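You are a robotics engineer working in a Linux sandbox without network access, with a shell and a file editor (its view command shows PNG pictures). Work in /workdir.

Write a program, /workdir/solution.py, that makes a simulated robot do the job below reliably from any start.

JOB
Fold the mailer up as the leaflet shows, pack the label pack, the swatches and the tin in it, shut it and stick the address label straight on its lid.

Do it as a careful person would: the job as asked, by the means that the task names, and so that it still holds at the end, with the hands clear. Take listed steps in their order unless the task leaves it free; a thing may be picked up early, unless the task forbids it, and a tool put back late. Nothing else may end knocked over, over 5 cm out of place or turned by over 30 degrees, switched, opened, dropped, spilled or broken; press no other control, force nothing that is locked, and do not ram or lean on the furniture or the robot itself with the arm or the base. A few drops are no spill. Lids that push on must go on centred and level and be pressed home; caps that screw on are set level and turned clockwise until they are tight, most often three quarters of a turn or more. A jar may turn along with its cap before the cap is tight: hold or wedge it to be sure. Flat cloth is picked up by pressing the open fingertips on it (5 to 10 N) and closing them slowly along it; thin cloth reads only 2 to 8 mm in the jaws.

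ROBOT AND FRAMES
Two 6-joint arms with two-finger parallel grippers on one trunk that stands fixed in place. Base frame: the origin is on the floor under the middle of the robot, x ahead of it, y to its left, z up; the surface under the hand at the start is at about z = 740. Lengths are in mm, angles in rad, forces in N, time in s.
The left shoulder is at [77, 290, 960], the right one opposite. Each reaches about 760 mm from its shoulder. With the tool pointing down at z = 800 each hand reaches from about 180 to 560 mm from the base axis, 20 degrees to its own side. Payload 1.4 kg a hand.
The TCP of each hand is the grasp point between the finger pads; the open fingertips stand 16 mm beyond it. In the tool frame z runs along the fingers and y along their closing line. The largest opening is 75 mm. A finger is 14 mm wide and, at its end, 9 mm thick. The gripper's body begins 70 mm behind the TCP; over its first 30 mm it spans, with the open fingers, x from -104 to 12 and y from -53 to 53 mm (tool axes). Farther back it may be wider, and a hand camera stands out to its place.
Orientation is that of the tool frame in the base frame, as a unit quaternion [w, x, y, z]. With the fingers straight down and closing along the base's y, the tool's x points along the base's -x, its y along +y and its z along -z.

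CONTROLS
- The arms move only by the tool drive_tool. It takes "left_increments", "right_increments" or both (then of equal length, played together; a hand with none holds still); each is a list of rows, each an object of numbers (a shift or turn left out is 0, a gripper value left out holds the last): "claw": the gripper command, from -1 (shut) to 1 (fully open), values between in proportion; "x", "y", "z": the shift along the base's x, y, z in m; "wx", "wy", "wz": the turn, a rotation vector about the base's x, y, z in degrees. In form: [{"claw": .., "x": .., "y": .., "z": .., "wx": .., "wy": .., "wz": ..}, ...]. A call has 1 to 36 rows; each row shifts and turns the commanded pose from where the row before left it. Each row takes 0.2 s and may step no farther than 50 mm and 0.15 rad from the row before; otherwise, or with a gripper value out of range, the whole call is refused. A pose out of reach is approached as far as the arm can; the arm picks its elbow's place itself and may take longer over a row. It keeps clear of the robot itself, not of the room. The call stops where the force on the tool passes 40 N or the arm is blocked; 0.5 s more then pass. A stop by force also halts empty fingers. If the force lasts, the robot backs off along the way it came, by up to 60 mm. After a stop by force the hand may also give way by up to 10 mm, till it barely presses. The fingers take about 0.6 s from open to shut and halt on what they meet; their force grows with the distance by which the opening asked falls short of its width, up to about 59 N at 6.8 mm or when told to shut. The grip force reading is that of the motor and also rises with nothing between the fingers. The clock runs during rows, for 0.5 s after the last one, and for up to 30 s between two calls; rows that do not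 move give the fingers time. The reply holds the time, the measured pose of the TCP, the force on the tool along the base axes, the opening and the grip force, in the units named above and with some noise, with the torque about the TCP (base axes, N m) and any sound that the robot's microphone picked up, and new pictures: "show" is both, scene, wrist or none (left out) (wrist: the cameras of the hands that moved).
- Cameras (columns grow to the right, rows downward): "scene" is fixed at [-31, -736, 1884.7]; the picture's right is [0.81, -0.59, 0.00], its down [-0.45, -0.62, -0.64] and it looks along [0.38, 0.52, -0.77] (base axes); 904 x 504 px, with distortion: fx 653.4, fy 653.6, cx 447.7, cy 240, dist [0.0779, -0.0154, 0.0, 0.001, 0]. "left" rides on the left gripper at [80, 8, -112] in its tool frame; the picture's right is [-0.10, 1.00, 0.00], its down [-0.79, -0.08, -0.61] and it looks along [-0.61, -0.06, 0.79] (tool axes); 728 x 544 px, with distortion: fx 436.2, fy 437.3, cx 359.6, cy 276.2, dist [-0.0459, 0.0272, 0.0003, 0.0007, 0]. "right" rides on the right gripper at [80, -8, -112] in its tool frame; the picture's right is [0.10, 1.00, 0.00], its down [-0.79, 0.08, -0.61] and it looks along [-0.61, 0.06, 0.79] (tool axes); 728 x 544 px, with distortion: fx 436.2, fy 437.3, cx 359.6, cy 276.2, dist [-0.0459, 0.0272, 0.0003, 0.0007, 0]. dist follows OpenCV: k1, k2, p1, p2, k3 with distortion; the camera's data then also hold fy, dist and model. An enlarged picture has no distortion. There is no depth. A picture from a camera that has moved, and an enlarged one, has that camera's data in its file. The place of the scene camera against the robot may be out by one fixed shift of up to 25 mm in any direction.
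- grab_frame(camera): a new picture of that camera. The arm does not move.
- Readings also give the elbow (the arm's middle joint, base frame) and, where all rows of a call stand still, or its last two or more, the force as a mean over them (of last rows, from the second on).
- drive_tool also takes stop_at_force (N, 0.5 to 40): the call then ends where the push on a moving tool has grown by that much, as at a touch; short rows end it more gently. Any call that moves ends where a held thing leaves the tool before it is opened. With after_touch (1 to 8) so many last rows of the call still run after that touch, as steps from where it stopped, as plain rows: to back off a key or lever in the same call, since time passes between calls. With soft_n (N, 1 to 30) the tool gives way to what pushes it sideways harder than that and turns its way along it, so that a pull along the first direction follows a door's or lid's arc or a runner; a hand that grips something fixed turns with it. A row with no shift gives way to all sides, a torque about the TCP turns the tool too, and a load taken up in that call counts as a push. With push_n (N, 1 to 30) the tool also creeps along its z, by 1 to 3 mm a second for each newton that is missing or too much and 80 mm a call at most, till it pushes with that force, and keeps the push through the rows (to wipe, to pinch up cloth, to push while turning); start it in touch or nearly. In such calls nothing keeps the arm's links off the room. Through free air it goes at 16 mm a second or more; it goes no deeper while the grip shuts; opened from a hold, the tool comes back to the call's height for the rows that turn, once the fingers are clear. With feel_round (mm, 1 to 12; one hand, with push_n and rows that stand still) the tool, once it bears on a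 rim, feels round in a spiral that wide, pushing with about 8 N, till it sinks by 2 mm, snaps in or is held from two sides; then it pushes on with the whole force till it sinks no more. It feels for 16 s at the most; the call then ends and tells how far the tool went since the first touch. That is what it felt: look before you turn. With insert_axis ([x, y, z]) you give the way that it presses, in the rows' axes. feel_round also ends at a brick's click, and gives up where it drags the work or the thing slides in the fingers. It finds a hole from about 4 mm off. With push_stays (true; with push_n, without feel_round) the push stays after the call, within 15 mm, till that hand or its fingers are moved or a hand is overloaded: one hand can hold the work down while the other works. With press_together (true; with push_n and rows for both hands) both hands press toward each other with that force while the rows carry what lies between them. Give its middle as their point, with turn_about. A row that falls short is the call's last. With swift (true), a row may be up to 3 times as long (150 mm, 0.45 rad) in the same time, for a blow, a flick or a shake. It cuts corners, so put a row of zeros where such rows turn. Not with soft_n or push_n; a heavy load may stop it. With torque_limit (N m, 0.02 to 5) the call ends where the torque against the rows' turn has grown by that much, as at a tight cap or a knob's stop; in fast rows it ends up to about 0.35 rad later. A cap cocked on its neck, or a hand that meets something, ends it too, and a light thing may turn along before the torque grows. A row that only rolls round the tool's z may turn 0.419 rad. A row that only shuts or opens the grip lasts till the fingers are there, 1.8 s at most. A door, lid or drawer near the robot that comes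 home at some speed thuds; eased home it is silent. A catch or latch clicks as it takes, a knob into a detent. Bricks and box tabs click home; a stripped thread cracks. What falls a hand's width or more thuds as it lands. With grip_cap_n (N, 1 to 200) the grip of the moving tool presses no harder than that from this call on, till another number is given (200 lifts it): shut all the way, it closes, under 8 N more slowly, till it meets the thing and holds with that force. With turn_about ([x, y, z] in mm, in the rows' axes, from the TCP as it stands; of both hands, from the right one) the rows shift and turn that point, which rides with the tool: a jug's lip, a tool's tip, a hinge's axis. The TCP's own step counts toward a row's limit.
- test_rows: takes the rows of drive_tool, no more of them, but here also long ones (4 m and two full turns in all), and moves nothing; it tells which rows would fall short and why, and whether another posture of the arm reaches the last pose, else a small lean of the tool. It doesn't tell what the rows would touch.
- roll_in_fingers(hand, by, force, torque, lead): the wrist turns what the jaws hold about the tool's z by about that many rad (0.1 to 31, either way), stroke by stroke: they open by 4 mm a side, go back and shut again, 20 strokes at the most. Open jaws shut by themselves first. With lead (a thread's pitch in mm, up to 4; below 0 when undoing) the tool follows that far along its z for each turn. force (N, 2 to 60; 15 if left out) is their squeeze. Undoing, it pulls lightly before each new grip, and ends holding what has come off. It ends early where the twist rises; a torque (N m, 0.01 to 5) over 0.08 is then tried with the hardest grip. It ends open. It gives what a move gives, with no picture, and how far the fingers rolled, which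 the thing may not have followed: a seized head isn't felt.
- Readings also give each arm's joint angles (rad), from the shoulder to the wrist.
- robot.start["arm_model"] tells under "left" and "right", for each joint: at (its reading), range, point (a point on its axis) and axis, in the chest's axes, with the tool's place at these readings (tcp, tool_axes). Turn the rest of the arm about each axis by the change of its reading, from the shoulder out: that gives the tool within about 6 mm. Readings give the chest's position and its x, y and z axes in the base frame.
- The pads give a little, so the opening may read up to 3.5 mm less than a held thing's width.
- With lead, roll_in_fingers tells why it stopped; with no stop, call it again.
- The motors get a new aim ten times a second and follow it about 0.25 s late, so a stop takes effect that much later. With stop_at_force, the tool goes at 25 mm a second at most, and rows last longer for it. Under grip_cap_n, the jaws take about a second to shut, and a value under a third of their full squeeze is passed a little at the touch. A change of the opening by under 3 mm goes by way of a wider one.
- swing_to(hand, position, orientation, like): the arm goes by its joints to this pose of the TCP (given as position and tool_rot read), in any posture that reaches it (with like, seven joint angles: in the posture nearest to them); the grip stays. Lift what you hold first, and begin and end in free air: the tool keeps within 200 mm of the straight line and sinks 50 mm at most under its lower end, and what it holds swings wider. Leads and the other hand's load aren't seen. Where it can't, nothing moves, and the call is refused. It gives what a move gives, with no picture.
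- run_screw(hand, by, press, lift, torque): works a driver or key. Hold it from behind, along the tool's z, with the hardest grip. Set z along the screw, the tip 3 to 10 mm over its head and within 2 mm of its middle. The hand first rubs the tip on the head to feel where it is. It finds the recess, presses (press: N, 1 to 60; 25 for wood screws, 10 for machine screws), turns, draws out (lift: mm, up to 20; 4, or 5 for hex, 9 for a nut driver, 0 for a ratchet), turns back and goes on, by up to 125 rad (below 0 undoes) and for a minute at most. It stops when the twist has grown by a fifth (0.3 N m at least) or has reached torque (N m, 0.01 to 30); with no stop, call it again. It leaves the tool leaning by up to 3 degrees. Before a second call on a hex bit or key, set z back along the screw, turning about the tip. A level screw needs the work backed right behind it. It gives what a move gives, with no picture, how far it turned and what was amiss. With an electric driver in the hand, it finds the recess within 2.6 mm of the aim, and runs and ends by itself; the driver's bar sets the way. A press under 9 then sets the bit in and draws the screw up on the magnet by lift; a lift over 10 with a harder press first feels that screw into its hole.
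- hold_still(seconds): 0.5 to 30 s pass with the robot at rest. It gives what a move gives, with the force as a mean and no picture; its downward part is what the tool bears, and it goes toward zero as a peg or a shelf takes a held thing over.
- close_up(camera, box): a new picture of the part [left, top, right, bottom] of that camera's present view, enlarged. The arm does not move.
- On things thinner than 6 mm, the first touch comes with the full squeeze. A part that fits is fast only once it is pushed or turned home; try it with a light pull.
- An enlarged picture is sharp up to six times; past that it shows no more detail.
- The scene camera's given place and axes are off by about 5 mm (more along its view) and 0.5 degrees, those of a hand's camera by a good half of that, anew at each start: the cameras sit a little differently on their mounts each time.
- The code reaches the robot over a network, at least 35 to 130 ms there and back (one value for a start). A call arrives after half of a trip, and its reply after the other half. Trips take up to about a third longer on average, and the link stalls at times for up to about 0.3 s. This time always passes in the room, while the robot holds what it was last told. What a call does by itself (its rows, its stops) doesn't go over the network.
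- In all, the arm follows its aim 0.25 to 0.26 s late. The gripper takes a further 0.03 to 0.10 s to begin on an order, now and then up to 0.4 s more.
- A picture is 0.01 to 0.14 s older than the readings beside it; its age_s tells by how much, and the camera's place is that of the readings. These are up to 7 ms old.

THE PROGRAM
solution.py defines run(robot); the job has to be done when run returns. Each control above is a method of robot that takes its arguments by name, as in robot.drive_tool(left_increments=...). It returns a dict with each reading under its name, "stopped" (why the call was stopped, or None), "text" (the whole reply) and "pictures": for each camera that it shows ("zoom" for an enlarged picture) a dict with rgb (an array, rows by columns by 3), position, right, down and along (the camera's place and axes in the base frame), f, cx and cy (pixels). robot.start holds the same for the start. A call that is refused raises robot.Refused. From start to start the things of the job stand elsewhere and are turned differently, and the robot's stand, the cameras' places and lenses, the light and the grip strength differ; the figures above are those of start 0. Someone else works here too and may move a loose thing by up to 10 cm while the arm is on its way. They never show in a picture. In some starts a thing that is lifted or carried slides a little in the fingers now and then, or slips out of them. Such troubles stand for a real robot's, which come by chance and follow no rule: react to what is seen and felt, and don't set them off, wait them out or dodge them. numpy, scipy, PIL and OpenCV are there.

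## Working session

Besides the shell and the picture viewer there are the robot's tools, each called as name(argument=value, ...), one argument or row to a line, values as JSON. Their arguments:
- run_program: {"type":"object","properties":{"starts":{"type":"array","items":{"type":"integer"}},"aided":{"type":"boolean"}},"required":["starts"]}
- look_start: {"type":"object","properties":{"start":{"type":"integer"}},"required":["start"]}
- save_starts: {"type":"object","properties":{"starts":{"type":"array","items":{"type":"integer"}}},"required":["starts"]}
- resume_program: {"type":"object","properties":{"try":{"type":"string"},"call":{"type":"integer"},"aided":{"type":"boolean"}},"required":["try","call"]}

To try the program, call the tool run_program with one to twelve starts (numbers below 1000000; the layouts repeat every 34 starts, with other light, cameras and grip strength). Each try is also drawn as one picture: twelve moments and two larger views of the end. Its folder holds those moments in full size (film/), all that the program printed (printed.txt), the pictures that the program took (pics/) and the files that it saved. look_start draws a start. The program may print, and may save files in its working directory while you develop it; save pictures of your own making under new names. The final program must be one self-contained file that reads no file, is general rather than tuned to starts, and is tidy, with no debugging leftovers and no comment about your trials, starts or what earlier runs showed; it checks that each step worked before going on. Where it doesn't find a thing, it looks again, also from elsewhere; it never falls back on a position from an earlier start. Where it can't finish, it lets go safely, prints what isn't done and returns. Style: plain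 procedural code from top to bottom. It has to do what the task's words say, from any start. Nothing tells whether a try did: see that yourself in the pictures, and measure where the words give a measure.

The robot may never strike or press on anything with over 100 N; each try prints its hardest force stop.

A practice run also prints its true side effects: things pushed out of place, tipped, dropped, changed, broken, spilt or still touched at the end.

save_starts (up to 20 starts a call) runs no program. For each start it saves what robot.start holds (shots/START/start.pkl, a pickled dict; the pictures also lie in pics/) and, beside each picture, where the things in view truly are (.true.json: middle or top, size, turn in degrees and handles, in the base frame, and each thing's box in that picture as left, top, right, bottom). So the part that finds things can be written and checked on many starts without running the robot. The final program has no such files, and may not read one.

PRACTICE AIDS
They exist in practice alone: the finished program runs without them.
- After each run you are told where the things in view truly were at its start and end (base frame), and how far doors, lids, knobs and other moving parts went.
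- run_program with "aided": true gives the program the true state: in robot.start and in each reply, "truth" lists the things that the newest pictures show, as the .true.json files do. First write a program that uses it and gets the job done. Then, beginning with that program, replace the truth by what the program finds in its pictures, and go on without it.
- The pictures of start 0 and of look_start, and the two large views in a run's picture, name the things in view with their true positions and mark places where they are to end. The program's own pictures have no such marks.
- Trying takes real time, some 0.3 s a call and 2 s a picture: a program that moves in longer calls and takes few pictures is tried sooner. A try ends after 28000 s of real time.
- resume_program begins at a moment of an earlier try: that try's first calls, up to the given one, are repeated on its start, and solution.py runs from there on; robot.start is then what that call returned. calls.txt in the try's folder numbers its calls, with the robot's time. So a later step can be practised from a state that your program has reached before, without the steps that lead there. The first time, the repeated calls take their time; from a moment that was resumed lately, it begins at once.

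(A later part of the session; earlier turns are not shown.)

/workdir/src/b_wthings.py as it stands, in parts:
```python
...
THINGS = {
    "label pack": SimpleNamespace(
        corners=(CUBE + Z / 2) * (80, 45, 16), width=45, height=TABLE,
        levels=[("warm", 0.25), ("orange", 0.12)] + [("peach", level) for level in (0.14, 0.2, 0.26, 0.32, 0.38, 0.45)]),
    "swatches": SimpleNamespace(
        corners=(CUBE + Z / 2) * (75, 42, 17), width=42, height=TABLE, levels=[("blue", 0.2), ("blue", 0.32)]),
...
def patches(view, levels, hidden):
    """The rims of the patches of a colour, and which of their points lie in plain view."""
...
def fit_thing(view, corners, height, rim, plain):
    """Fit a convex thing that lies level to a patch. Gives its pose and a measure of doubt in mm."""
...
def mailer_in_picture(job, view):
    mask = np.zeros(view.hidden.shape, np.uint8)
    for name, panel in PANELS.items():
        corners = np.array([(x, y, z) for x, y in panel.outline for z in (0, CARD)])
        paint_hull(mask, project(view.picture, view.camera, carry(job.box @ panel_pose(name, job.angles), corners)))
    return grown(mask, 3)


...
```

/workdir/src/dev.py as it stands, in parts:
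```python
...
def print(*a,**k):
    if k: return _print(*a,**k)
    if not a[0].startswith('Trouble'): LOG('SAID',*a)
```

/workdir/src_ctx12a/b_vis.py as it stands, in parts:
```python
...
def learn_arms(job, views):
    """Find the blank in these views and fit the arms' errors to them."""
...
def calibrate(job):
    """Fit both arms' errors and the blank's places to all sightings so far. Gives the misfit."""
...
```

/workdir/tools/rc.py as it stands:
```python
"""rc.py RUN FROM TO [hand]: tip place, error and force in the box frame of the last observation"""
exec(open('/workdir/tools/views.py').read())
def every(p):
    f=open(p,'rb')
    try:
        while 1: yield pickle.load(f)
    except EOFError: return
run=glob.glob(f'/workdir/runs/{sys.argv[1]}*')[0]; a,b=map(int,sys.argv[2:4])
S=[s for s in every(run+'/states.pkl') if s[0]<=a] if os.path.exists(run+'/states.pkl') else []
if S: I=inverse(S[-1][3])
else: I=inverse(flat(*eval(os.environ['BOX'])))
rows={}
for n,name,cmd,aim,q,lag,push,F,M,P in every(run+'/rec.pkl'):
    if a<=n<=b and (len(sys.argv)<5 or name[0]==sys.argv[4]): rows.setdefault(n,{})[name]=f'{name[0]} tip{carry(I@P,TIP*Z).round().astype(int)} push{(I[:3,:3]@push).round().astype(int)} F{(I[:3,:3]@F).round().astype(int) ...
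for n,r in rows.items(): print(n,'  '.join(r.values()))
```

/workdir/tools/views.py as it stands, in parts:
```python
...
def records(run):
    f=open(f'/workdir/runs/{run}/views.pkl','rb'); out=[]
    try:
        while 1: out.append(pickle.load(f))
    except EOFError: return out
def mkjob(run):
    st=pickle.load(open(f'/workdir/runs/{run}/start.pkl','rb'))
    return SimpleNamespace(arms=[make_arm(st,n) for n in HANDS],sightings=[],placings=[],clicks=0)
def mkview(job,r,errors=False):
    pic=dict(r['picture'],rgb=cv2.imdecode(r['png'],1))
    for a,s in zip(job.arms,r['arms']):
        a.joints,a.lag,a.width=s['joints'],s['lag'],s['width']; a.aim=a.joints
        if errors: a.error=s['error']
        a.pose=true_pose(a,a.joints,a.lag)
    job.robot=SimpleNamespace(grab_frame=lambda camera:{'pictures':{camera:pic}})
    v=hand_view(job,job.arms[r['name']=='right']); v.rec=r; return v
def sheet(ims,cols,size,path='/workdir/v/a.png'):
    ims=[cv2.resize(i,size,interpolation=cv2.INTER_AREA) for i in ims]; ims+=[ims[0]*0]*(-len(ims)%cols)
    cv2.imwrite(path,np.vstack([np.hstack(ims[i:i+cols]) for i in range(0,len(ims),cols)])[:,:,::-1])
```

run_program(
  starts=[30,20,16,11,25,2,9,26],
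  aided=true,
)

```text
start 30: the program ran to its end; ended at 386 s after 209 calls; force stops 0; side effects: none; picture: runs/092_start30/film.png
truly, at the start (base frame, mm): mailer middle [466.0, -32.0, 741.0], turned 9.0 degrees; label pack middle [253.0, 518.0, 748.0], turned 10.0 degrees; mailer inside top [465.0, -28.0, 743.0], turned 9.0 degrees; swatches middle [242.0, 392.0, 748.0], turned -77.0 degrees; tin middle [322.0, -301.0, 748.0], turned 101.0 degrees; address label middle [476.0, -290.0, 815.0], turned -90.0 degrees; mailer left lid wing middle [330.0, 130.0, 741.0], turned to 0.0 degrees (shut 90.0, open 0.0); mailer tuck flap middle [427.0, 230.0, 741.0], turned to -0.0 degrees (shut 90.0, open 0.0); mailer lid middle [439.0, 146.0, 741.0], turned to -0.0 degrees (shut 90.0, open 0.0); mailer left front ear middle [359.0, -138.0, 741.0], turned to -0.0 degrees (shut 90.0, open 0.0); mailer left wall top middle [303.0, -56.0, 741.0], turned to 0.0 degrees (shut 90.0, open 0.0); mailer left inner wall middle [269.0, -61.0, 741.0], turned to 0.0 degrees (shut 90.0, open 0.0); mailer left outer wall middle [337.0, -51.0, 741.0], turned to -0.0 degrees (shut 90.0, open 0.0); mailer left back ear middle [333.0, 38.0, 741.0], turned to 0.0 degrees (shut 90.0, open 0.0); mailer back wall middle [453.0, 58.0, 741.0], turned to -0.0 degrees (shut 90.0, open 0.0); mailer front wall middle [479.0, -121.0, 741.0], turned to 0.0 degrees (shut 90.0, open 0.0)
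truly, at the end (base frame, mm): mailer middle [409.0, 37.0, 741.0], turned 0.0 degrees; label pack middle [332.0, 504.0, 748.0], turned 37.0 degrees; mailer inside top [409.0, 41.0, 743.0], turned 0.0 degrees; swatches middle [424.0, 424.0, 748.0], turned 19.0 degrees; tin middle [322.0, -301.0, 748.0], turned 101.0 degrees; address label middle [476.0, -290.0, 815.0], turned -90.0 degrees; mailer tuck flap middle [410.0, 301.0, 743.0], turned to 0.5 degrees (shut 90.0, open 0.0); mailer left lid wing middle [299.0, 217.0, 742.0], turned to 0.5 degrees (shut 90.0, open 0.0); mailer lid middle [409.0, 216.0, 742.0], turned to 0.4 degrees (shut 90.0, open 0.0); label feeder middle [506.0, -290.0, 777.0], turned -90.0 degrees; mailer left back ear middle [288.0, 126.0, 742.0], turned to 0.3 degrees (shut 90.0, open 0.0); mailer back wall middle [409.0, 127.0, 741.0], turned to 0.0 degrees (shut 90.0, open 0.0); mailer right lid wing middle [520.0, 216.0, 742.0], turned to 0.5 degrees (shut 90.0, open 0.0); mailer left front ear middle [288.0, -52.0, 747.0], turned to 0.2 degrees (shut 90.0, open 0.0); mailer front wall middle [409.0, -53.0, 747.0], turned to 10.4 degrees (shut 90.0, open 0.0); mailer right back ear middle [530.0, 125.0, 742.0], turned to 0.4 degrees (shut 90.0, open 0.0)
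truly, parts that move: mailer left lid wing turns from 90 (shut) to 0 (open) degrees: 0 at the start, 0 to 0.5 on the way, 0.5 at the end; mailer tuck flap turns from 90 (shut) to 0 (open) degrees: -0 at the start, -0 to 0.6 on the way, 0.5 at the end; mailer lid turns from 90 (shut) to 0 (open) degrees: -0 at the start, -0 to 0.6 on the way, 0.4 at the end; mailer left front ear turns from 90 (shut) to 0 (open) degrees: -0 at the start, -0 to 0.2 on the way, 0.2 at the end; mailer left wall top turns from 90 (shut) to 0 (open) degrees: 0 at the start, -0.1 to 0 on the way, -0.1 at the end; mailer left inner wall turns from 90 (shut) to 0 (open) degrees: 0 at the start, 0 to 0 on the way, -0 at the end; mailer left outer wall turns from 90 (shut) to 0 (open) degrees: -0 at the start, -0 to 0.1 on the way, 0 at the end; mailer left back ear turns from 90 (shut) to 0 (open) degrees: 0 at the start, 0 to 0.3 on the way, 0.3 at the end

start 20: the program ran to its end; ended at 156 s after 115 calls; force stops 0; side effects: none; picture: runs/092_start20/film.png
truly, at the start (base frame, mm): mailer middle [418.0, 111.0, 741.0], turned -90.0 degrees; label pack middle [442.0, 464.0, 748.0], turned 64.0 degrees; mailer inside top [422.0, 111.0, 743.0], turned -90.0 degrees; swatches middle [354.0, 425.0, 748.0], turned -79.0 degrees; tin middle [679.0, -48.0, 748.0], turned 143.0 degrees; address label middle [494.0, -282.0, 815.0], turned -104.0 degrees; mailer left front ear middle [329.0, 232.0, 741.0], turned to -0.0 degrees (shut 90.0, open 0.0); mailer left wall top middle [418.0, 276.0, 741.0], turned to 0.0 degrees (shut 90.0, open 0.0); mailer left outer wall middle [418.0, 241.0, 741.0], turned to -0.0 degrees (shut 90.0, open 0.0); mailer left inner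 wall middle [417.0, 310.0, 741.0], turned to 0.0 degrees (shut 90.0, open 0.0); label feeder middle [524.0, -290.0, 777.0], turned -104.0 degrees; mailer front wall middle [328.0, 111.0, 741.0], turned to 0.0 degrees (shut 90.0, open 0.0); mailer left back ear middle [507.0, 233.0, 741.0], turned to 0.0 degrees (shut 90.0, open 0.0); mailer back wall middle [509.0, 112.0, 741.0], turned to -0.0 degrees (shut 90.0, open 0.0); mailer right front ear middle [329.0, -10.0, 741.0], turned to -0.0 degrees (shut 90.0, open 0.0); mailer right inner wall middle [419.0, -88.0, 741.0], turned to 0.0 degrees (shut 90.0, open 0.0)
truly, at the end (base frame, mm): mailer middle [418.0, 111.0, 741.0], turned -90.0 degrees; label pack middle [442.0, 464.0, 748.0], turned 64.0 degrees; mailer inside top [422.0, 111.0, 743.0], turned -90.0 degrees; swatches middle [354.0, 425.0, 748.0], turned -79.0 degrees; tin middle [679.0, -48.0, 748.0], turned 143.0 degrees; address label middle [494.0, -282.0, 815.0], turned -104.0 degrees; mailer front wall middle [328.0, 111.0, 741.0], turned to 0.0 degrees (shut 90.0, open 0.0); mailer left front ear middle [329.0, 232.0, 741.0], turned to -0.0 degrees (shut 90.0, open 0.0); mailer left outer wall middle [418.0, 241.0, 741.0], turned to -0.0 degrees (shut 90.0, open 0.0); mailer right inner wall middle [419.0, -88.0, 741.0], turned to 0.0 degrees (shut 90.0, open 0.0); mailer left wall top middle [418.0, 276.0, 741.0], turned to 0.0 degrees (shut 90.0, open 0.0); mailer right wall top middle [418.0, -54.0, 741.0], turned to 0.0 degrees (shut 90.0, open 0.0); mailer right front ear middle [329.0, -10.0, 741.0], turned to -0.0 degrees (shut 90.0, open 0.0); mailer left inner wall middle [417.0, 310.0, 741.0], turned to 0.0 degrees (shut 90.0, open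 0.0); mailer right outer wall middle [418.0, -19.0, 741.0], turned to -0.0 degrees (shut 90.0, open 0.0); mailer back wall middle [509.0, 112.0, 741.0], turned to -0.0 degrees (shut 90.0, open 0.0)
truly, parts that move: mailer left front ear turns from 90 (shut) to 0 (open) degrees: -0 at the start, -0 to -0 on the way, -0 at the end; mailer left wall top turns from 90 (shut) to 0 (open) degrees: 0 at the start, 0 to 0 on the way, 0 at the end; mailer left outer wall turns from 90 (shut) to 0 (open) degrees: -0 at the start, -0 to -0 on the way, -0 at the end; mailer left inner wall turns from 90 (shut) to 0 (open) degrees: 0 at the start, 0 to 0 on the way, 0 at the end; mailer front wall turns from 90 (shut) to 0 (open) degrees: 0 at the start, 0 to 0 on the way, 0 at the end; mailer left back ear turns from 90 (shut) to 0 (open) degrees: 0 at the start, 0 to 0 on the way, 0 at the end; mailer back wall turns from 90 (shut) to 0 (open) degrees: -0 at the start, -0 to -0 on the way, -0 at the end; mailer right front ear turns from 90 (shut) to 0 (open) degrees: -0 at the start, -0 to -0 on the way, -0 at the end

start 16: the program ran to its end; ended at 531 s after 295 calls; force stops 0; side effects: none; picture: runs/092_start16/film.png
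truly, at the start (base frame, mm): mailer middle [443.0, -51.0, 741.0], turned -108.0 degrees; label pack middle [632.0, 241.0, 748.0], turned 166.0 degrees; mailer inside top [447.0, -52.0, 743.0], turned -108.0 degrees; swatches middle [427.0, 273.0, 748.0], turned 85.0 degrees; tin middle [677.0, -335.0, 748.0], turned 93.0 degrees; address label middle [446.0, -418.0, 815.0], turned -73.0 degrees; mailer left front ear middle [395.0, 92.0, 741.0], turned to -0.0 degrees (shut 90.0, open 0.0); mailer front wall middle [357.0, -23.0, 741.0], turned to 0.0 degrees (shut 90.0, open 0.0); label feeder middle [475.0, -409.0, 777.0], turned -73.0 degrees; mailer left outer wall middle [483.0, 73.0, 741.0], turned to -0.0 degrees (shut 90.0, open 0.0); mailer left wall top middle [494.0, 106.0, 741.0], turned to 0.0 degrees (shut 90.0, open 0.0); mailer left inner wall middle [504.0, 138.0, 741.0], turned to 0.0 degrees (shut 90.0, open 0.0); mailer right front ear middle [321.0, -139.0, 741.0], turned to -0.0 degrees (shut 90.0, open 0.0); mailer left back ear middle [565.0, 37.0, 741.0], turned to 0.0 degrees (shut 90.0, open 0.0); mailer back wall middle [529.0, -79.0, 741.0], turned to -0.0 degrees (shut 90.0, open 0.0); mailer right outer wall middle [403.0, -175.0, 741.0], turned to -0.0 degrees (shut 90.0, open 0.0)
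truly, at the end (base frame, mm): mailer middle [443.0, -51.0, 741.0], turned -108.0 degrees; label pack middle [632.0, 241.0, 748.0], turned 166.0 degrees; mailer inside top [447.0, -52.0, 743.0], turned -108.0 degrees; swatches middle [508.0, 338.0, 748.0], turned 4.0 degrees; tin middle [677.0, -335.0, 748.0], turned 93.0 degrees; address label middle [446.0, -418.0, 815.0], turned -73.0 degrees; mailer right inner wall middle [381.0, -240.0, 741.0], turned to 0.0 degrees (shut 90.0, open 0.0); mailer right wall top middle [392.0, -208.0, 741.0], turned to 0.0 degrees (shut 90.0, open 0.0); mailer right outer wall middle [403.0, -175.0, 741.0], turned to -0.0 degrees (shut 90.0, open 0.0); label feeder middle [475.0, -409.0, 777.0], turned -73.0 degrees; mailer right front ear middle [321.0, -139.0, 741.0], turned to -0.0 degrees (shut 90.0, open 0.0); mailer right back ear middle [490.0, -194.0, 741.0], turned to 0.0 degrees (shut 90.0, open 0.0); mailer left front ear middle [395.0, 92.0, 741.0], turned to -0.0 degrees (shut 90.0, open 0.0); mailer left inner wall middle [504.0, 138.0, 741.0], turned to 0.0 degrees (shut 90.0, open 0.0); mailer left wall top middle [494.0, 106.0, 741.0], turned to 0.0 degrees (shut 90.0, open 0.0); mailer right lid wing middle [580.0, -212.0, 741.0], turned to 0.0 degrees (shut 90.0, open 0.0)
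truly, parts that move: mailer left front ear turns from 90 (shut) to 0 (open) degrees: -0 at the start, -0 to -0 on the way, -0 at the end; mailer front wall turns from 90 (shut) to 0 (open) degrees: 0 at the start, 0 to 0 on the way, 0 at the end; mailer left outer wall turns from 90 (shut) to 0 (open) degrees: -0 at the start, -0 to -0 on the way, -0 at the end; mailer left wall top turns from 90 (shut) to 0 (open) degrees: 0 at the start, 0 to 0 on the way, 0 at the end; mailer left inner wall turns from 90 (shut) to 0 (open) degrees: 0 at the start, 0 to 0 on the way, 0 at the end; mailer right front ear turns from 90 (shut) to 0 (open) degrees: -0 at the start, -0 to -0 on the way, -0 at the end; mailer left back ear turns from 90 (shut) to 0 (open) degrees: 0 at the start, 0 to 0 on the way, 0 at the end; mailer back wall turns from 90 (shut) to 0 (open) degrees: -0 at the start, -0 to -0 on the way, -0 at the end

start 11: the program ran to its end; ended at 894 s after 489 calls; force stops 0; side effects: sample box on the floor; sample labels on the floor; picture: runs/092_start11/film.png
truly, at the start (base frame, mm): mailer middle [441.0, -57.0, 741.0], turned -83.0 degrees; label pack middle [423.0, 314.0, 748.0], turned 87.0 degrees; mailer inside top [445.0, -57.0, 743.0], turned -83.0 degrees; swatches middle [578.0, 320.0, 748.0], turned -114.0 degrees; tin middle [422.0, -369.0, 748.0], turned 1.0 degrees; address label middle [692.0, -259.0, 815.0], turned -72.0 degrees; mailer left front ear middle [338.0, 53.0, 741.0], turned to -0.0 degrees (shut 90.0, open 0.0); mailer left wall top middle [422.0, 106.0, 741.0], turned to 0.0 degrees (shut 90.0, open 0.0); mailer left inner wall middle [418.0, 140.0, 741.0], turned to 0.0 degrees (shut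 90.0, open 0.0); mailer left outer wall middle [426.0, 72.0, 741.0], turned to -0.0 degrees (shut 90.0, open 0.0); mailer right front ear middle [367.0, -188.0, 741.0], turned to -0.0 degrees (shut 90.0, open 0.0); mailer front wall middle [352.0, -68.0, 741.0], turned to -0.0 degrees (shut 90.0, open 0.0); mailer right outer wall middle [457.0, -186.0, 741.0], turned to -0.0 degrees (shut 90.0, open 0.0); mailer left back ear middle [515.0, 74.0, 741.0], turned to 0.0 degrees (shut 90.0, open 0.0); mailer right wall top middle [461.0, -221.0, 741.0], turned to 0.0 degrees (shut 90.0, open 0.0); mailer right inner wall middle [465.0, -255.0, 741.0], turned to 0.0 degrees (shut 90.0, open 0.0)
truly, at the end (base frame, mm): mailer middle [264.0, -136.0, 60.0], turned -107.0 degrees; swatches middle [405.0, -9.0, 748.0], turned -179.0 degrees; tin middle [422.0, -369.0, 748.0], turned 1.0 degrees; address label middle [692.0, -259.0, 815.0], turned -72.0 degrees; label feeder middle [721.0, -249.0, 777.0], turned -72.0 degrees
truly, parts that move: mailer left front ear turns from 90 (shut) to 0 (open) degrees: -0 at the start, -63.8 to 170.8 on the way, 89.5 at the end; mailer left wall top turns from 90 (shut) to 0 (open) degrees: 0 at the start, 0 to 84.2 on the way, 83.1 at the end; mailer left inner wall turns from 90 (shut) to 0 (open) degrees: 0 at the start, -0.5 to 129 on the way, 96.2 at the end; mailer left outer wall turns from 90 (shut) to 0 (open) degrees: -0 at the start, -0.5 to 90.5 on the way, 89.5 at the end; mailer right front ear turns from 90 (shut) to 0 (open) degrees: -0 at the start, -57.5 to 172 on the way, 89.6 at the end; mailer front wall turns from 90 (shut) to 0 (open) degrees: -0 at the start, -0 to 156.7 on the way, 83.7 at the end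; mailer right outer wall turns from 90 (shut) to 0 (open) degrees: -0 at the start, -0.2 to 90.4 on the way, 89.5 at the end; mailer left back ear turns from 90 (shut) to 0 (open) degrees: 0 at the start, -0.1 to 172 on the way, 89.5 at the end

start 25: the program ran to its end; ended at 1291 s after 779 calls; force stops 1, the hardest at 40 N; side effects: none; picture: runs/092_start25/film.png
truly, at the start (base frame, mm): mailer middle [468.0, -81.0, 741.0], turned -71.0 degrees; label pack middle [528.0, 247.0, 748.0], turned -123.0 degrees; mailer inside top [472.0, -80.0, 743.0], turned -71.0 degrees; swatches middle [633.0, 225.0, 748.0], turned -53.0 degrees; tin middle [465.0, -340.0, 748.0], turned 47.0 degrees; address label middle [708.0, -465.0, 815.0], turned -65.0 degrees; mailer left inner wall middle [403.0, 107.0, 741.0], turned to 0.0 degrees (shut 90.0, open 0.0); mailer left front ear middle [344.0, 4.0, 741.0], turned to -0.0 degrees (shut 90.0, open 0.0); mailer left wall top middle [414.0, 75.0, 741.0], turned to 0.0 degrees (shut 90.0, open 0.0); mailer left outer wall middle [425.0, 42.0, 741.0], turned to -0.0 degrees (shut 90.0, open 0.0); mailer left back ear middle [512.0, 63.0, 741.0], turned to 0.0 degrees (shut 90.0, open 0.0); mailer front wall middle [383.0, -111.0, 741.0], turned to 0.0 degrees (shut 90.0, open 0.0); mailer back wall middle [553.0, -51.0, 741.0], turned to -0.0 degrees (shut 90.0, open 0.0); mailer left lid wing middle [602.0, 82.0, 741.0], turned to 0.0 degrees (shut 90.0, open 0.0); mailer right front ear middle [423.0, -225.0, 741.0], turned to -0.0 degrees (shut 90.0, open 0.0); mailer lid middle [637.0, -22.0, 741.0], turned to -0.0 degrees (shut 90.0, open 0.0)
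truly, at the end (base frame, mm): mailer middle [429.0, -11.0, 741.0], turned -77.0 degrees; address label middle [437.0, -34.0, 804.0], turned -77.0 degrees; mailer left wall top middle [407.0, 81.0, 805.0], turned to 81.1 degrees (shut 90.0, open 0.0); mailer right wall top middle [451.0, -104.0, 805.0], turned to 79.6 degrees (shut 90.0, open 0.0); mailer right front ear middle [419.0, -111.0, 772.0], turned to 89.5 degrees (shut 90.0, open 0.0); mailer left outer wall middle [406.0, 85.0, 773.0], turned to 89.6 degrees (shut 90.0, open 0.0); mailer right outer wall middle [451.0, -107.0, 773.0], turned to 89.7 degrees (shut 90.0, open 0.0); mailer left inner wall middle [408.0, 78.0, 775.0], turned to 98.2 degrees (shut 90.0, open 0.0); mailer right inner wall middle [450.0, -101.0, 775.0], turned to 100.7 degrees (shut 90.0, open 0.0); mailer right lid wing middle [455.0, -95.0, 779.0], turned to 87.9 degrees (shut 90.0, open 0.0); mailer right back ear middle [485.0, -96.0, 774.0], turned to 89.5 degrees (shut 90.0, open 0.0); mailer front wall middle [371.0, -25.0, 773.0], turned to 89.9 degrees (shut 90.0, open 0.0); mailer tuck flap middle [377.0, -24.0, 772.0], turned to 82.6 degrees (shut 90.0, open 0.0); mailer lid middle [435.0, -10.0, 802.0], turned to 96.4 degrees (shut 90.0, open 0.0); mailer back wall middle [488.0, 3.0, 773.0], turned to 85.8 degrees (shut 90.0, open 0.0)
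truly, parts that move: mailer left inner wall turns from 90 (shut) to 0 (open) degrees: 0 at the start, -0.1 to 128.5 on the way, 98.2 at the end; mailer left front ear turns from 90 (shut) to 0 (open) degrees: -0 at the start, -66.3 to 169.8 on the way, 89.5 at the end; mailer left wall top turns from 90 (shut) to 0 (open) degrees: 0 at the start, 0 to 83.7 on the way, 81.1 at the end; mailer left outer wall turns from 90 (shut) to 0 (open) degrees: -0 at the start, -0.7 to 90.5 on the way, 89.6 at the end; mailer left back ear turns from 90 (shut) to 0 (open) degrees: 0 at the start, 0 to 172 on the way, 89.5 at the end; mailer front wall turns from 90 (shut) to 0 (open) degrees: 0 at the start, 0 to 157.6 on the way, 89.9 at the end; mailer back wall turns from 90 (shut) to 0 (open) degrees: -0 at the start, -0.1 to 92.3 on the way, 85.8 at the end; mailer left lid wing turns from 90 (shut) to 0 (open) degrees: 0 at the start, -2.4 to 97.4 on the way, 89 at the end

start 2: the program ran to its end; ended at 1178 s after 693 calls; force stops 0; side effects: none; picture: runs/092_start2/film.png
truly, at the start (base frame, mm): mailer middle [387.0, -35.0, 741.0], turned -2.0 degrees; label pack middle [337.0, 428.0, 748.0], turned -141.0 degrees; mailer inside top [387.0, -31.0, 743.0], turned -2.0 degrees; swatches middle [264.0, 316.0, 748.0], turned -52.0 degrees; tin middle [347.0, -352.0, 748.0], turned -81.0 degrees; address label middle [499.0, -375.0, 815.0], turned -55.0 degrees; mailer front wall middle [383.0, -125.0, 741.0], turned to 0.0 degrees (shut 90.0, open 0.0); mailer left front ear middle [262.0, -119.0, 741.0], turned to -0.0 degrees (shut 90.0, open 0.0); mailer left lid wing middle [285.0, 150.0, 741.0], turned to 0.0 degrees (shut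 90.0, open 0.0); mailer right front ear middle [504.0, -129.0, 741.0], turned to -0.0 degrees (shut 90.0, open 0.0); mailer left back ear middle [270.0, 59.0, 741.0], turned to 0.0 degrees (shut 90.0, open 0.0); mailer lid middle [395.0, 144.0, 741.0], turned to -0.0 degrees (shut 90.0, open 0.0); mailer left outer wall middle [257.0, -29.0, 741.0], turned to -0.0 degrees (shut 90.0, open 0.0); mailer back wall middle [391.0, 56.0, 741.0], turned to -0.0 degrees (shut 90.0, open 0.0); mailer left wall top middle [222.0, -28.0, 741.0], turned to -0.0 degrees (shut 90.0, open 0.0); mailer tuck flap middle [398.0, 230.0, 741.0], turned to -0.0 degrees (shut 90.0, open 0.0)
truly, at the end (base frame, mm): mailer middle [441.0, -7.0, 741.0], turned -75.0 degrees; address label middle [446.0, -29.0, 804.0], turned -76.0 degrees; label feeder middle [524.0, -357.0, 777.0], turned -55.0 degrees; mailer left wall top middle [416.0, 85.0, 805.0], turned to 78.2 degrees (shut 90.0, open 0.0); mailer right wall top middle [465.0, -98.0, 805.0], turned to 78.1 degrees (shut 90.0, open 0.0); mailer right front ear middle [434.0, -107.0, 772.0], turned to 89.5 degrees (shut 90.0, open 0.0); mailer left outer wall middle [416.0, 89.0, 773.0], turned to 89.7 degrees (shut 90.0, open 0.0); mailer right outer wall middle [466.0, -102.0, 773.0], turned to 89.7 degrees (shut 90.0, open 0.0); mailer left inner wall middle [417.0, 82.0, 775.0], turned to 102.0 degrees (shut 90.0, open 0.0); mailer right inner wall middle [465.0, -95.0, 775.0], turned to 102.2 degrees (shut 90.0, open 0.0); mailer right lid wing middle [467.0, -90.0, 779.0], turned to 87.9 degrees (shut 90.0, open 0.0); mailer right back ear middle [498.0, -90.0, 773.0], turned to 89.5 degrees (shut 90.0, open 0.0); mailer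 front wall middle [384.0, -22.0, 773.0], turned to 89.9 degrees (shut 90.0, open 0.0); mailer tuck flap middle [388.0, -21.0, 772.0], turned to 85.0 degrees (shut 90.0, open 0.0); mailer lid middle [445.0, -6.0, 802.0], turned to 94.2 degrees (shut 90.0, open 0.0); leaflet middle [688.0, 316.0, 873.0], turned -75.0 degrees
truly, parts that move: mailer front wall turns from 90 (shut) to 0 (open) degrees: 0 at the start, 0 to 157.5 on the way, 89.9 at the end; mailer left front ear turns from 90 (shut) to 0 (open) degrees: -0 at the start, -65.8 to 172 on the way, 89.5 at the end; mailer left lid wing turns from 90 (shut) to 0 (open) degrees: 0 at the start, -2.6 to 89.3 on the way, 88 at the end; mailer right front ear turns from 90 (shut) to 0 (open) degrees: -0 at the start, -61.2 to 171.5 on the way, 89.5 at the end; mailer left back ear turns from 90 (shut) to 0 (open) degrees: 0 at the start, 0 to 172 on the way, 89.5 at the end; mailer lid turns from 90 (shut) to 0 (open) degrees: -0 at the start, -11.5 to 98.5 on the way, 94.2 at the end; mailer left outer wall turns from 90 (shut) to 0 (open) degrees: -0 at the start, -0.2 to 90.5 on the way, 89.7 at the end; mailer back wall turns from 90 (shut) to 0 (open) degrees: -0 at the start, -0 to 92.3 on the way, 88 at the end

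start 9: the program ran to its end; ended at 1126 s after 683 calls; force stops 0; side effects: none; picture: runs/092_start9/film.png
truly, at the start (base frame, mm): mailer middle [429.0, 29.0, 741.0], turned 113.0 degrees; label pack middle [491.0, 328.0, 748.0], turned 41.0 degrees; mailer inside top [425.0, 27.0, 743.0], turned 113.0 degrees; swatches middle [392.0, 389.0, 748.0], turned 68.0 degrees; tin middle [267.0, -252.0, 748.0], turned -166.0 degrees; address label middle [394.0, -382.0, 815.0], turned -94.0 degrees; mailer right wall top middle [366.0, 181.0, 741.0], turned to 0.0 degrees (shut 90.0, open 0.0); mailer right outer wall middle [379.0, 149.0, 741.0], turned to -0.0 degrees (shut 90.0, open 0.0); mailer right inner wall middle [353.0, 213.0, 741.0], turned to 0.0 degrees (shut 90.0, open 0.0); mailer right back ear middle [300.0, 106.0, 741.0], turned to 0.0 degrees (shut 90.0, open 0.0); mailer right front ear middle [465.0, 175.0, 741.0], turned to -0.0 degrees (shut 90.0, open 0.0); mailer lid middle [263.0, -40.0, 741.0], turned to -0.0 degrees (shut 90.0, open 0.0); mailer right lid wing middle [221.0, 62.0, 741.0], turned to 0.0 degrees (shut 90.0, open 0.0); mailer tuck flap middle [185.0, -73.0, 741.0], turned to -0.0 degrees (shut 90.0, open 0.0); mailer back wall middle [345.0, -6.0, 741.0], turned to -0.0 degrees (shut 90.0, open 0.0); mailer left lid wing middle [305.0, -142.0, 741.0], turned to 0.0 degrees (shut 90.0, open 0.0)
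truly, at the end (base frame, mm): mailer middle [400.0, 4.0, 741.0], turned -89.0 degrees; swatches middle [394.0, 3.0, 751.0], turned 0.0 degrees; address label middle [394.0, -382.0, 815.0], turned -94.0 degrees; label feeder middle [425.0, -384.0, 777.0], turned -94.0 degrees; mailer left wall top middle [398.0, 99.0, 805.0], turned to 82.1 degrees (shut 90.0, open 0.0); mailer right wall top middle [402.0, -91.0, 805.0], turned to 79.3 degrees (shut 90.0, open 0.0); mailer left lid wing middle [403.0, 92.0, 792.0], turned to 88.7 degrees (shut 90.0, open 0.0); mailer left outer wall middle [398.0, 103.0, 773.0], turned to 89.6 degrees (shut 90.0, open 0.0); mailer right lid wing middle [406.0, -83.0, 792.0], turned to 88.7 degrees (shut 90.0, open 0.0); mailer right outer wall middle [402.0, -94.0, 773.0], turned to 89.6 degrees (shut 90.0, open 0.0); mailer right inner wall middle [402.0, -87.0, 775.0], turned to 100.0 degrees (shut 90.0, open 0.0); mailer left back ear middle [434.0, 100.0, 774.0], turned to 89.5 degrees (shut 90.0, open 0.0); mailer right back ear middle [438.0, -90.0, 774.0], turned to 89.5 degrees (shut 90.0, open 0.0); mailer tuck flap middle [329.0, 3.0, 812.0], turned to 39.7 degrees (shut 90.0, open 0.0); mailer lid middle [409.0, 4.0, 815.0], turned to 85.4 degrees (shut 90.0, open 0.0); mailer front wall middle [341.0, 3.0, 773.0], turned to 89.3 degrees (shut 90.0, open 0.0)
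truly, parts that move: mailer right wall top turns from 90 (shut) to 0 (open) degrees: 0 at the start, -0.6 to 84.1 on the way, 79.3 at the end; mailer right outer wall turns from 90 (shut) to 0 (open) degrees: -0 at the start, -0.2 to 90.5 on the way, 89.6 at the end; mailer right inner wall turns from 90 (shut) to 0 (open) degrees: 0 at the start, 0 to 133.8 on the way, 100 at the end; mailer right back ear turns from 90 (shut) to 0 (open) degrees: 0 at the start, 0 to 172 on the way, 89.5 at the end; mailer right front ear turns from 90 (shut) to 0 (open) degrees: -0 at the start, -64.1 to 171.7 on the way, 89.5 at the end; mailer lid turns from 90 (shut) to 0 (open) degrees: -0 at the start, -8.2 to 95.1 on the way, 85.4 at the end; mailer right lid wing turns from 90 (shut) to 0 (open) degrees: 0 at the start, -2.1 to 90.3 on the way, 88.7 at the end; mailer tuck flap turns from 90 (shut) to 0 (open) degrees: -0 at the start, -0 to 142.4 on the way, 39.7 at the end

start 26: the program ran to its end; ended at 1255 s after 768 calls; force stops 1, the hardest at 40 N; side effects: none; picture: runs/092_start26/film.png
truly, at the start (base frame, mm): mailer middle [348.0, 82.0, 741.0], turned -118.0 degrees; label pack middle [424.0, 370.0, 748.0], turned -30.0 degrees; mailer inside top [352.0, 80.0, 743.0], turned -118.0 degrees; swatches middle [270.0, 390.0, 748.0], turned 76.0 degrees; tin middle [368.0, -191.0, 748.0], turned 6.0 degrees; address label middle [545.0, -348.0, 815.0], turned -58.0 degrees; mailer right wall top middle [270.0, -63.0, 741.0], turned to 0.0 degrees (shut 90.0, open 0.0); mailer right outer wall middle [287.0, -33.0, 741.0], turned to -0.0 degrees (shut 90.0, open 0.0); mailer right inner wall middle [254.0, -94.0, 741.0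], turned to 0.0 degrees (shut 90.0, open 0.0); mailer right front ear middle [212.0, 17.0, 741.0], turned to -0.0 degrees (shut 90.0, open 0.0); mailer right back ear middle [369.0, -67.0, 741.0], turned to 0.0 degrees (shut 90.0, open 0.0); mailer front wall middle [269.0, 125.0, 741.0], turned to 0.0 degrees (shut 90.0, open 0.0); mailer left front ear middle [328.0, 231.0, 741.0], turned to -0.0 degrees (shut 90.0, open 0.0); mailer back wall middle [428.0, 38.0, 741.0], turned to -0.0 degrees (shut 90.0, open 0.0); mailer right lid wing middle [454.0, -101.0, 741.0], turned to 0.0 degrees (shut 90.0, open 0.0); mailer left outer wall middle [410.0, 196.0, 741.0], turned to -0.0 degrees (shut 90.0, open 0.0)
truly, at the end (base frame, mm): mailer middle [430.0, -16.0, 741.0], turned -75.0 degrees; address label middle [435.0, -43.0, 804.0], turned -76.0 degrees; mailer left wall top middle [406.0, 76.0, 805.0], turned to 80.0 degrees (shut 90.0, open 0.0); mailer right wall top middle [454.0, -108.0, 805.0], turned to 80.1 degrees (shut 90.0, open 0.0); mailer right front ear middle [423.0, -117.0, 772.0], turned to 89.5 degrees (shut 90.0, open 0.0); mailer left outer wall middle [405.0, 79.0, 773.0], turned to 89.7 degrees (shut 90.0, open 0.0); mailer right outer wall middle [455.0, -112.0, 773.0], turned to 89.6 degrees (shut 90.0, open 0.0); mailer left inner wall middle [407.0, 73.0, 775.0], turned to 100.2 degrees (shut 90.0, open 0.0); mailer right inner wall middle [453.0, -105.0, 775.0], turned to 99.2 degrees (shut 90.0, open 0.0); mailer right lid wing middle [457.0, -100.0, 779.0], turned to 89.0 degrees (shut 90.0, open 0.0); label feeder middle [571.0, -332.0, 777.0], turned -58.0 degrees; mailer right back ear middle [487.0, -100.0, 773.0], turned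 to 89.5 degrees (shut 90.0, open 0.0); mailer front wall middle [373.0, -31.0, 773.0], turned to 89.7 degrees (shut 90.0, open 0.0); mailer tuck flap middle [378.0, -30.0, 772.0], turned to 84.0 degrees (shut 90.0, open 0.0); mailer lid middle [435.0, -15.0, 802.0], turned to 95.2 degrees (shut 90.0, open 0.0); mailer back wall middle [489.0, -1.0, 773.0], turned to 87.1 degrees (shut 90.0, open 0.0)
truly, parts that move: mailer right wall top turns from 90 (shut) to 0 (open) degrees: 0 at the start, -0.5 to 83.8 on the way, 80.1 at the end; mailer right outer wall turns from 90 (shut) to 0 (open) degrees: -0 at the start, -0.2 to 90.5 on the way, 89.6 at the end; mailer right inner wall turns from 90 (shut) to 0 (open) degrees: 0 at the start, 0 to 134.5 on the way, 99.2 at the end; mailer right front ear turns from 90 (shut) to 0 (open) degrees: -0 at the start, -63.5 to 171.4 on the way, 89.5 at the end; mailer right back ear turns from 90 (shut) to 0 (open) degrees: 0 at the start, 0 to 172 on the way, 89.5 at the end; mailer front wall turns from 90 (shut) to 0 (open) degrees: 0 at the start, 0 to 156.7 on the way, 89.7 at the end; mailer left front ear turns from 90 (shut) to 0 (open) degrees: -0 at the start, -57.3 to 172 on the way, 89.5 at the end; mailer back wall turns from 90 (shut) to 0 (open) degrees: -0 at the start, -0 to 92.3 on the way, 87.1 at the end
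```

```bash
cd /workdir; ./ov 092 'park'
```

```text
## 2 (layout 2)
   [46 64s] survey 21 edge 192 first [400. -25.] 0 50 second [365. 10.] -94 [5, 3, 4, 8]
   [58 102s] park swatches [261.3 312.5] [440. 356.] 0
   [467 831s] inside swatches None
   [485 856s] SEEK FAILED swatches
   [688 1171s] final label 1.0 [ 4. -3.6 -0.1] -0.3
   [692 1176s] SAID The mailer is folded, packed, shut and labelled.
   [693 1176s] END F=90 B~88 L=94 T=85 lP=78 lW~88 rP=78 rW=88 box=[441, -7, 741],-75,t0
    label-goal [ 2.5 -5.  64. ] -1.0 [61. 66.]
## 9 (layout 9)
   [46 61s] survey 20 edge 192 first [400. 25.] 180 0 second [385. 40.] -94 [2, 3, 2, 6]
   [59 97s] park label pack [482.8 331.5] [508. 364.] 0
   [76 118s] park tin [ 263.1 -246.4] [ 512. -272.] 0
   [503 861s] inside swatches None
   [521 884s] SEEK FAILED swatches
   [680 1116s] SAID Giving up: could not shut the lid. Not done: shut it, stick the address label on.
   [683 1126s] END F=89 B~84 L=85 T=40 lP=82 lW=89 rP=79 rW=89 box=[400, 4, 741],-89,t0
## 11 (layout 11)
   [46 60s] survey 21 edge 344 first [430. -25.] 0 0 second [415. -20.] -94 [3, 2, 2, 3]
   [58 98s] park label pack [422.8 314.8] [400. 332.] 0
   [448 787s]  ~ heard: thud, thud
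   [472 815s] TROUBLE pack ('swatches',) the mailer could not be made out
   [486 862s] SAID Giving up: the mailer could not be made out. Not done: pack it, shut it, stick the address label on.
   [489 894s] END F~84 B~84 lP~83 lW~-1 rP~85 rW~-1 box=[264, -136, 60],-107,t84
## 16 (layout 16)
   [46 64s] survey 21 edge 296 first [400. 25.] 180 0 second [385. 10.] -94 [3, 2, 2, 2]
   [60 104s] park swatches [428.1 268.2] [512. 332.] 0
   [103 169s] TROUBLE park ('tin',) the tin could not be gripped
   [151 252s] TROUBLE park ('tin',) the tin could not be gripped
   [198 338s] TROUBLE park ('tin',) the tin could not be gripped
   [245 423s] TROUBLE park ('tin',) the tin could not be gripped
   [285 503s] TROUBLE park ('tin',) the tin could not be gripped
   [292 512s] SAID Giving up: could not move the tin out of the way. Not done: fold the mailer, pack it, shut it, stick the address label on.
   [295 531s] END box=[443, -51, 741],-108,t0
## 20 (layout 20)
   [110 150s] SAID Giving up: the left hand cannot reach [376. 136. 939.]. Not done: find the things, fold the mailer, pack it, shut it, stick the addres
   [115 156s] END box=[418, 111, 741],-90,t0
## 25 (layout 25)
   [46 62s] survey 21 edge 344 first [430. -65.] 0 0 second [415. -20.] -94 [3, 3, 0, 1]
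   [60 100s] park label pack [524.9 248.5] [512. 316.] 0
   [78 124s] park swatches [629.5 226.8] [396. 332.] 38
   [82 130s] TROUBLE park ('swatches',) stopped in row 5 (left hand): 40 N (the reading
   [108 187s] park swatches [393.1 334.3] [396. 332.] 0
   [126 209s] park tin [ 466.6 -336.4] [ 460. -372.] 0
   [552 950s] inside swatches None
   [570 974s] SEEK FAILED swatches
   [774 1284s] final label 1.0 [ 4.6 -2.4 -0.1] 0.1
   [778 1289s] SAID The mailer is folded, packed, shut and labelled.
   [779 1289s] END F=90 B=86 L=96 T=83 lP=81 lW~89 rP=80 rW=88 box=[429, -11, 741],-77,t0
    label-goal [ 3.8 -3.5 64. ] 0.0 [61. 66.]
## 26 (layout 26)
   [46 63s] survey 21 edge 200 first [400. 25.] 180 0 second [365. 30.] -94 [3, 3, 4, 4]
   [60 103s] park tin [ 372. -183.5] [ 336. -336.] 0
   [504 850s] TROUBLE pack ('swatches',) stopped in row 6 (left hand): 40 N (the reading
   [530 897s] inside swatches None
   [548 921s] SEEK FAILED swatches
   [763 1248s] final label 0.83 [ 8.9 -4.1 -2.9] -0.7
   [767 1252s] SAID The mailer is folded, packed, shut and labelled.
   [768 1252s] END F=90 B=87 L=95 T=84 lP=80 lW~88 rP=80 rW=89 box=[430, -16, 741],-75,t0
    label-goal [ 7.  -7.2 64. ] -1.0 [61. 66.]
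## 30 (layout 30)
   [46 62s] survey 21 edge 192 first [400. 35.] 0 0 second [375. 70.] -100 [6, 4, 4, 5]
   [58 95s] park label pack [245.4 515. ] [332. 512.] 0
   [75 119s] park swatches [234.4 387.9] [424. 424.] 0
   [206 374s] SAID Giving up: could not fold the front flap. Not done: fold the mailer, pack it, shut it, stick the address label on.
   [209 386s] END F=10 box=[409, 37, 741],0,t0
```

```bash
cd /workdir && awk -F'[[ ]' '$2>=400 && $2<=475' runs/092_start11/log.txt | cut -c1-190 | grep -v "held thing"; python3 -W ignore tools/rc.py 092_start11 440 452 l; awk -F'[[ ]' '$2>=490 && $2<=530' runs/092_start26/log.txt | cut -c1-200;  python3 -W ignore tools/rc.py 092_start26 498 504 l
```

```text
[401 717s] 28  l:tip[-89.9  35.2   6.3] err[ 6.4 -9.8 -9.8] F[-3.7 -5.  29.7] w8 F~86 B~84 L~-1 lfe=90 lbe=90 lO=90 lP=58 lI=122 lW~-2 rfe=90 rbe=90 rO=90 rP=85 rI=94 rW~-1 box=[414, -17, 74
[405 720s] 31  l:tip[-90.3  35.7   2.3] err[  6.1  -9.3 -13.8] F[ 1.  -2.2 27.8] w14 F~86 B~84 L~-1 lfe=90 lbe=90 lO=90 lP=84 lI=96 lW~-2 rfe=90 rbe=90 rO=90 rP=85 rI=94 rW~-1 box=[414, -17,
[414 733s] ==> (413,-10,-88) sh0.87 back:84 lid:-1
[429 756s] in  l:tip[-42.4  -5.4  11.3] err[-0.4 -2.4  0.3] F[ 2.1  0.4 -0.7] w44 F=84 B=84 lfe=90 lbe=90 lO=90 lP=83 lI=96 lW~-1 rfe=90 rbe~90 rO=90 rP~85 rI=94 rW~-1 box=[413, -12, 741],-8
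[434 764s] inside label pack (array([-51.6,  -3.9]), 81)
[435 767s]    truly [-41.1  -3.3  11. ]
[439 770s] ==> (412,-8,-88) sh0.82 OFF[ 2.5 -1.6] 0.4 t0
[448 787s]    ~ heard: thud, thud
[454 792s] in  l:tip[ 2.  -3.6  9.5] err[ 2.  -0.6 -1.1] F[ 3.3  1.8 -0.1] w41 F~84 B~84 lfe~90 lbe~90 lO~90 lP~83 lI~96 lW~-1 rfe~90 rbe~90 rO~90 rP~85 rI~94 rW~-1 box=[264, -136, 60],-107,
[459 801s] inside swatches (array([ 0.6, -5.5]), 89)
[460 803s]    truly [-162.7   97.7    8. ]
[472 815s] ==> (1024,143,6) sh0.20 OFF[-485.2  645.6] 113.2 t84
[472 815s] TROUBLE pack ('swatches',) the mailer could not be made out
440 l tip[-299  161   74] push[0 0 0] F[ 0 -4 -1] w75.0
441 l tip[-299  163   74] push[0 0 0] F[-1 -5  0] w75.0
443 l tip[-325  176   31] push[0 0 0] F[ 0 -5  1] w75.0
444 l tip[-325  177   10] push[0 0 0] F[0 2 0] w55.3
445 l tip[-326  168   18] push[0 0 0] F[ 0  0 -2] w41.2
446 l tip[-325  176  104] push[0 0 0] F[ 0  0 -2] w41.0
447 l tip[-109  -52  106] push[0 0 0] F[1 2 0] w41.0
448 l tip[21 -6 74] push[0 0 0] F[0 0 0] w41.0
449 l tip[23 -2 74] push[0 0 0] F[2 2 0] w41.0
450 l tip[21 -2 74] push[0 0 0] F[ 1  1 -2] w41.0
451 l tip[19 -4 74] push[0 0 0] F[ 0  0 -2] w41.0
452 l tip[20 -4 76] push[0 0 0] F[ 0  0 -1] w41.0
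[490 833s]    truly [-39.9  -4.4  11. ]
[494 835s] ==> (383,3,-91) sh0.81
[502 849s]    ~ stops so far: 1, the hardest at 40 N
[502 849s]    ~ stopped in row 6 (left hand): the force on the tool passed its limit at 40 N (the readings are from after the stop); the commanded pose is now the measured one
[504 850s] TROUBLE pack ('swatches',) the arm was stopped: stopped in row 6 (left hand): the force on the tool passed its limit at 40 N (the reading
[511 860s] ==> (383,4,-91) sh0.81 lid:-2 tuck:1 w-:-2 w+:-2
[525 889s] in  l:tip[-0.  -4.7  7.6] err[-0.  -1.7 -3.1] F[ 2.1  2.6 -1.7] w41 F=89 B=84 lfe~90 lbe=90 lO=90 lP=84 lI=95 lW~-1 rfe~90 rbe=90 rO=90 rP=83 rI=96 rW~-1 box=[385, -3, 741],-92,t0
[530 897s] inside swatches None
498 l tip[-385 -132   28] push[0 0 0] F[0 0 1] w75.2
499 l tip[-388 -122   32] push[0 0 0] F[ 0 -1 -2] w75.2
500 l tip[-388 -123   31] push[0 0 0] F[1 0 1] w75.2
501 l tip[-388 -126   31] push[0 0 0] F[ 0  3 -2] w75.2
502 l tip[-387 -132    5] push[0 0 0] F[ 1 -2  4] w69.8
503 l tip[-387 -131    5] push[0 0 0] F[ 1 -1  3] w69.8
504 l tip[-387 -131    5] push[0 0 0] F[ 1 -1  4] w69.8
```

```bash
cd /workdir && python3 -W ignore tools/rc.py 092_start16 66 84 r; python3 - <<'E'
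import pickle
j=pickle.load(open('/workdir/runs/092_start16/job.pkl','rb')) if 0 else None
E
cat > /tmp/v1.py <<'E'
exec(open('/workdir/tools/views.py').read())
R=[r for r in records('092_start16') if r['tag'].startswith('seek tin')][:6]
print([(r['n'],r['name']) for r in R])
R2=records('092_start20')
sheet([cv2.imdecode(r['png'],1) for r in R[:3]+[R2[i] for i in (2,3,4,5,6,7)]],3,(400,299))
E
python3 -W ignore /tmp/v1.py
```

```text
66 r tip[246 -31 203] push[0 0 0] F[0 0 1] w75.0
69 r tip[207 262  60] push[0 0 0] F[ 1 -4  1] w75.0
70 r tip[205 266  64] push[0 0 0] F[ 2 -3  0] w75.0
72 r tip[195 307  31] push[0 0 0] F[ 1 -5  0] w75.0
73 r tip[194 310  34] push[0 0 0] F[ 2 -6  1] w75.0
74 r tip[194 312  28] push[0 0 0] F[ 1 -2  8] w54.1
75 r tip[194 310  31] push[0 0 0] F[ 1 -2 -2] w30.0
76 r tip[196 306  35] push[0 0 0] F[ 0  0 -1] w74.6
77 r tip[207 265  61] push[0 0 0] F[-1  5  0] w74.6
78 r tip[206 266  61] push[0 0 0] F[-1  4 -1] w74.6
80 r tip[194 310  32] push[0 0 0] F[ 2 -5  0] w74.6
81 r tip[193 311  34] push[0 0 0] F[ 1 -5  0] w74.6
82 r tip[192 315  27] push[0 0 0] F[-1  2  7] w54.7
83 r tip[192 311  29] push[0 0 0] F[-1  4  0] w2.8
84 r tip[193 307  34] push[0 0 0] F[ 0 -1 -2] w74.3Traceback (most recent call last):
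  File "/tmp/v1.py", line 2, in <module>
    R=[r for r in records('092_start16') if r['tag'].startswith('seek tin')][:6]
                                            ^^^^^^^^^^^^^^^^^^^
AttributeError: 'tuple' object has no attribute 'startswith'
```

```bash
cd /workdir && sed -i "s/r\['tag'\].startswith/str(r['tag']).startswith/" /tmp/v1.py && python3 -W ignore /tmp/v1.py
```

```text
[(71, 'right'), (79, 'right'), (87, 'right'), (95, 'right'), (113, 'right'), (123, 'right')]
```

View /workdir/v/a.png

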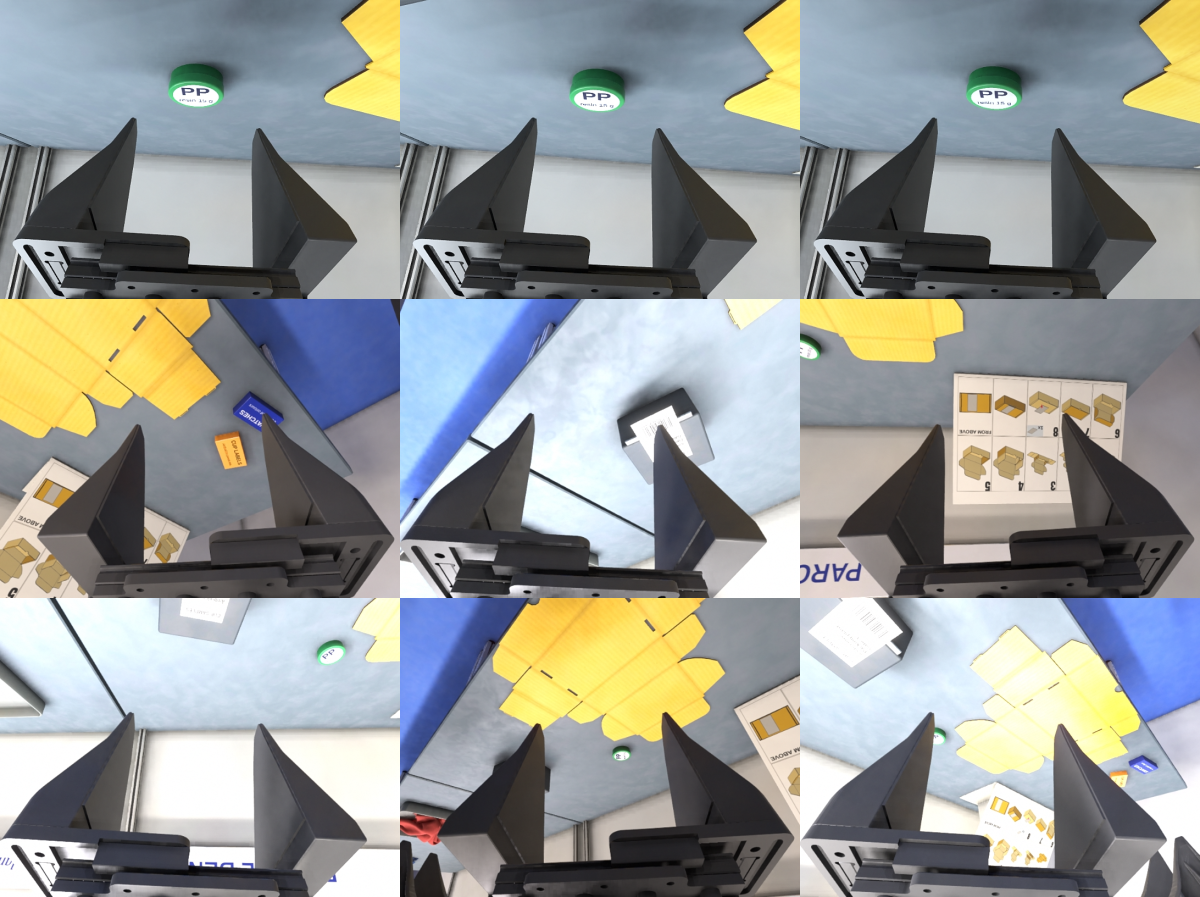

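```bash
cd /workdir && cat > /tmp/v2.py <<'E'
exec(open('/workdir/tools/views.py').read())
run='092_start20'; R=records(run); print(len(R))
job=mkjob(run); job.angles={}; job.things={}
V=[mkview(job,r) for r in R[:22]]
print(learn_arms(job,V),calibrate(job),[sum(s.arm is a for s in job.sightings) for a in job.arms],job.box[:2,3])
for n in THINGS:
    o=''
    for i,v in enumerate(V):
        hidden=v.hidden|mailer_in_picture(job,v); best=9e9
        for rim,plain in patches(v,THINGS[n].levels,hidden):
            p,d=fit_thing(v,THINGS[n].corners,THINGS[n].height,rim,plain)
            if d<best: best,P=d,p
        if best<15: o+=f' {i}:{best:.1f}{P[:2,3].round().astype(int)}'
    print(n,o)
E
python3 -W ignore /tmp/v2.py
```

```text
54
False 0.014583318081276659 [1, 0] [415.  113.6]
label pack  0:3.1[425 456] 2:2.4[420 453] 4:2.8[787 276] 6:5.2[804 278] 9:10.3[830 309] 12:6.7[856 495] 17:8.4[919 542] 21:5.5[788 306]
swatches  0:2.4[341 418] 2:2.7[337 421] 7:5.3[349 363] 11:9.9[ 240 -153] 19:10.4[ 255 -210]
tin  5:3.3[645 -70] 8:4.8[609 -26] 14:4.7[646 -23] 17:5.0[629 -85] 21:4.9[629 -86]
address label  1:9.0[ 209 -378] 6:9.9[ 558 -176] 7:3.7[ 480 -295] 12:8.8[564 353] 13:2.2[ 484 -288] 17:3.4[511  15] 20:6.0[ 467 -263]
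```

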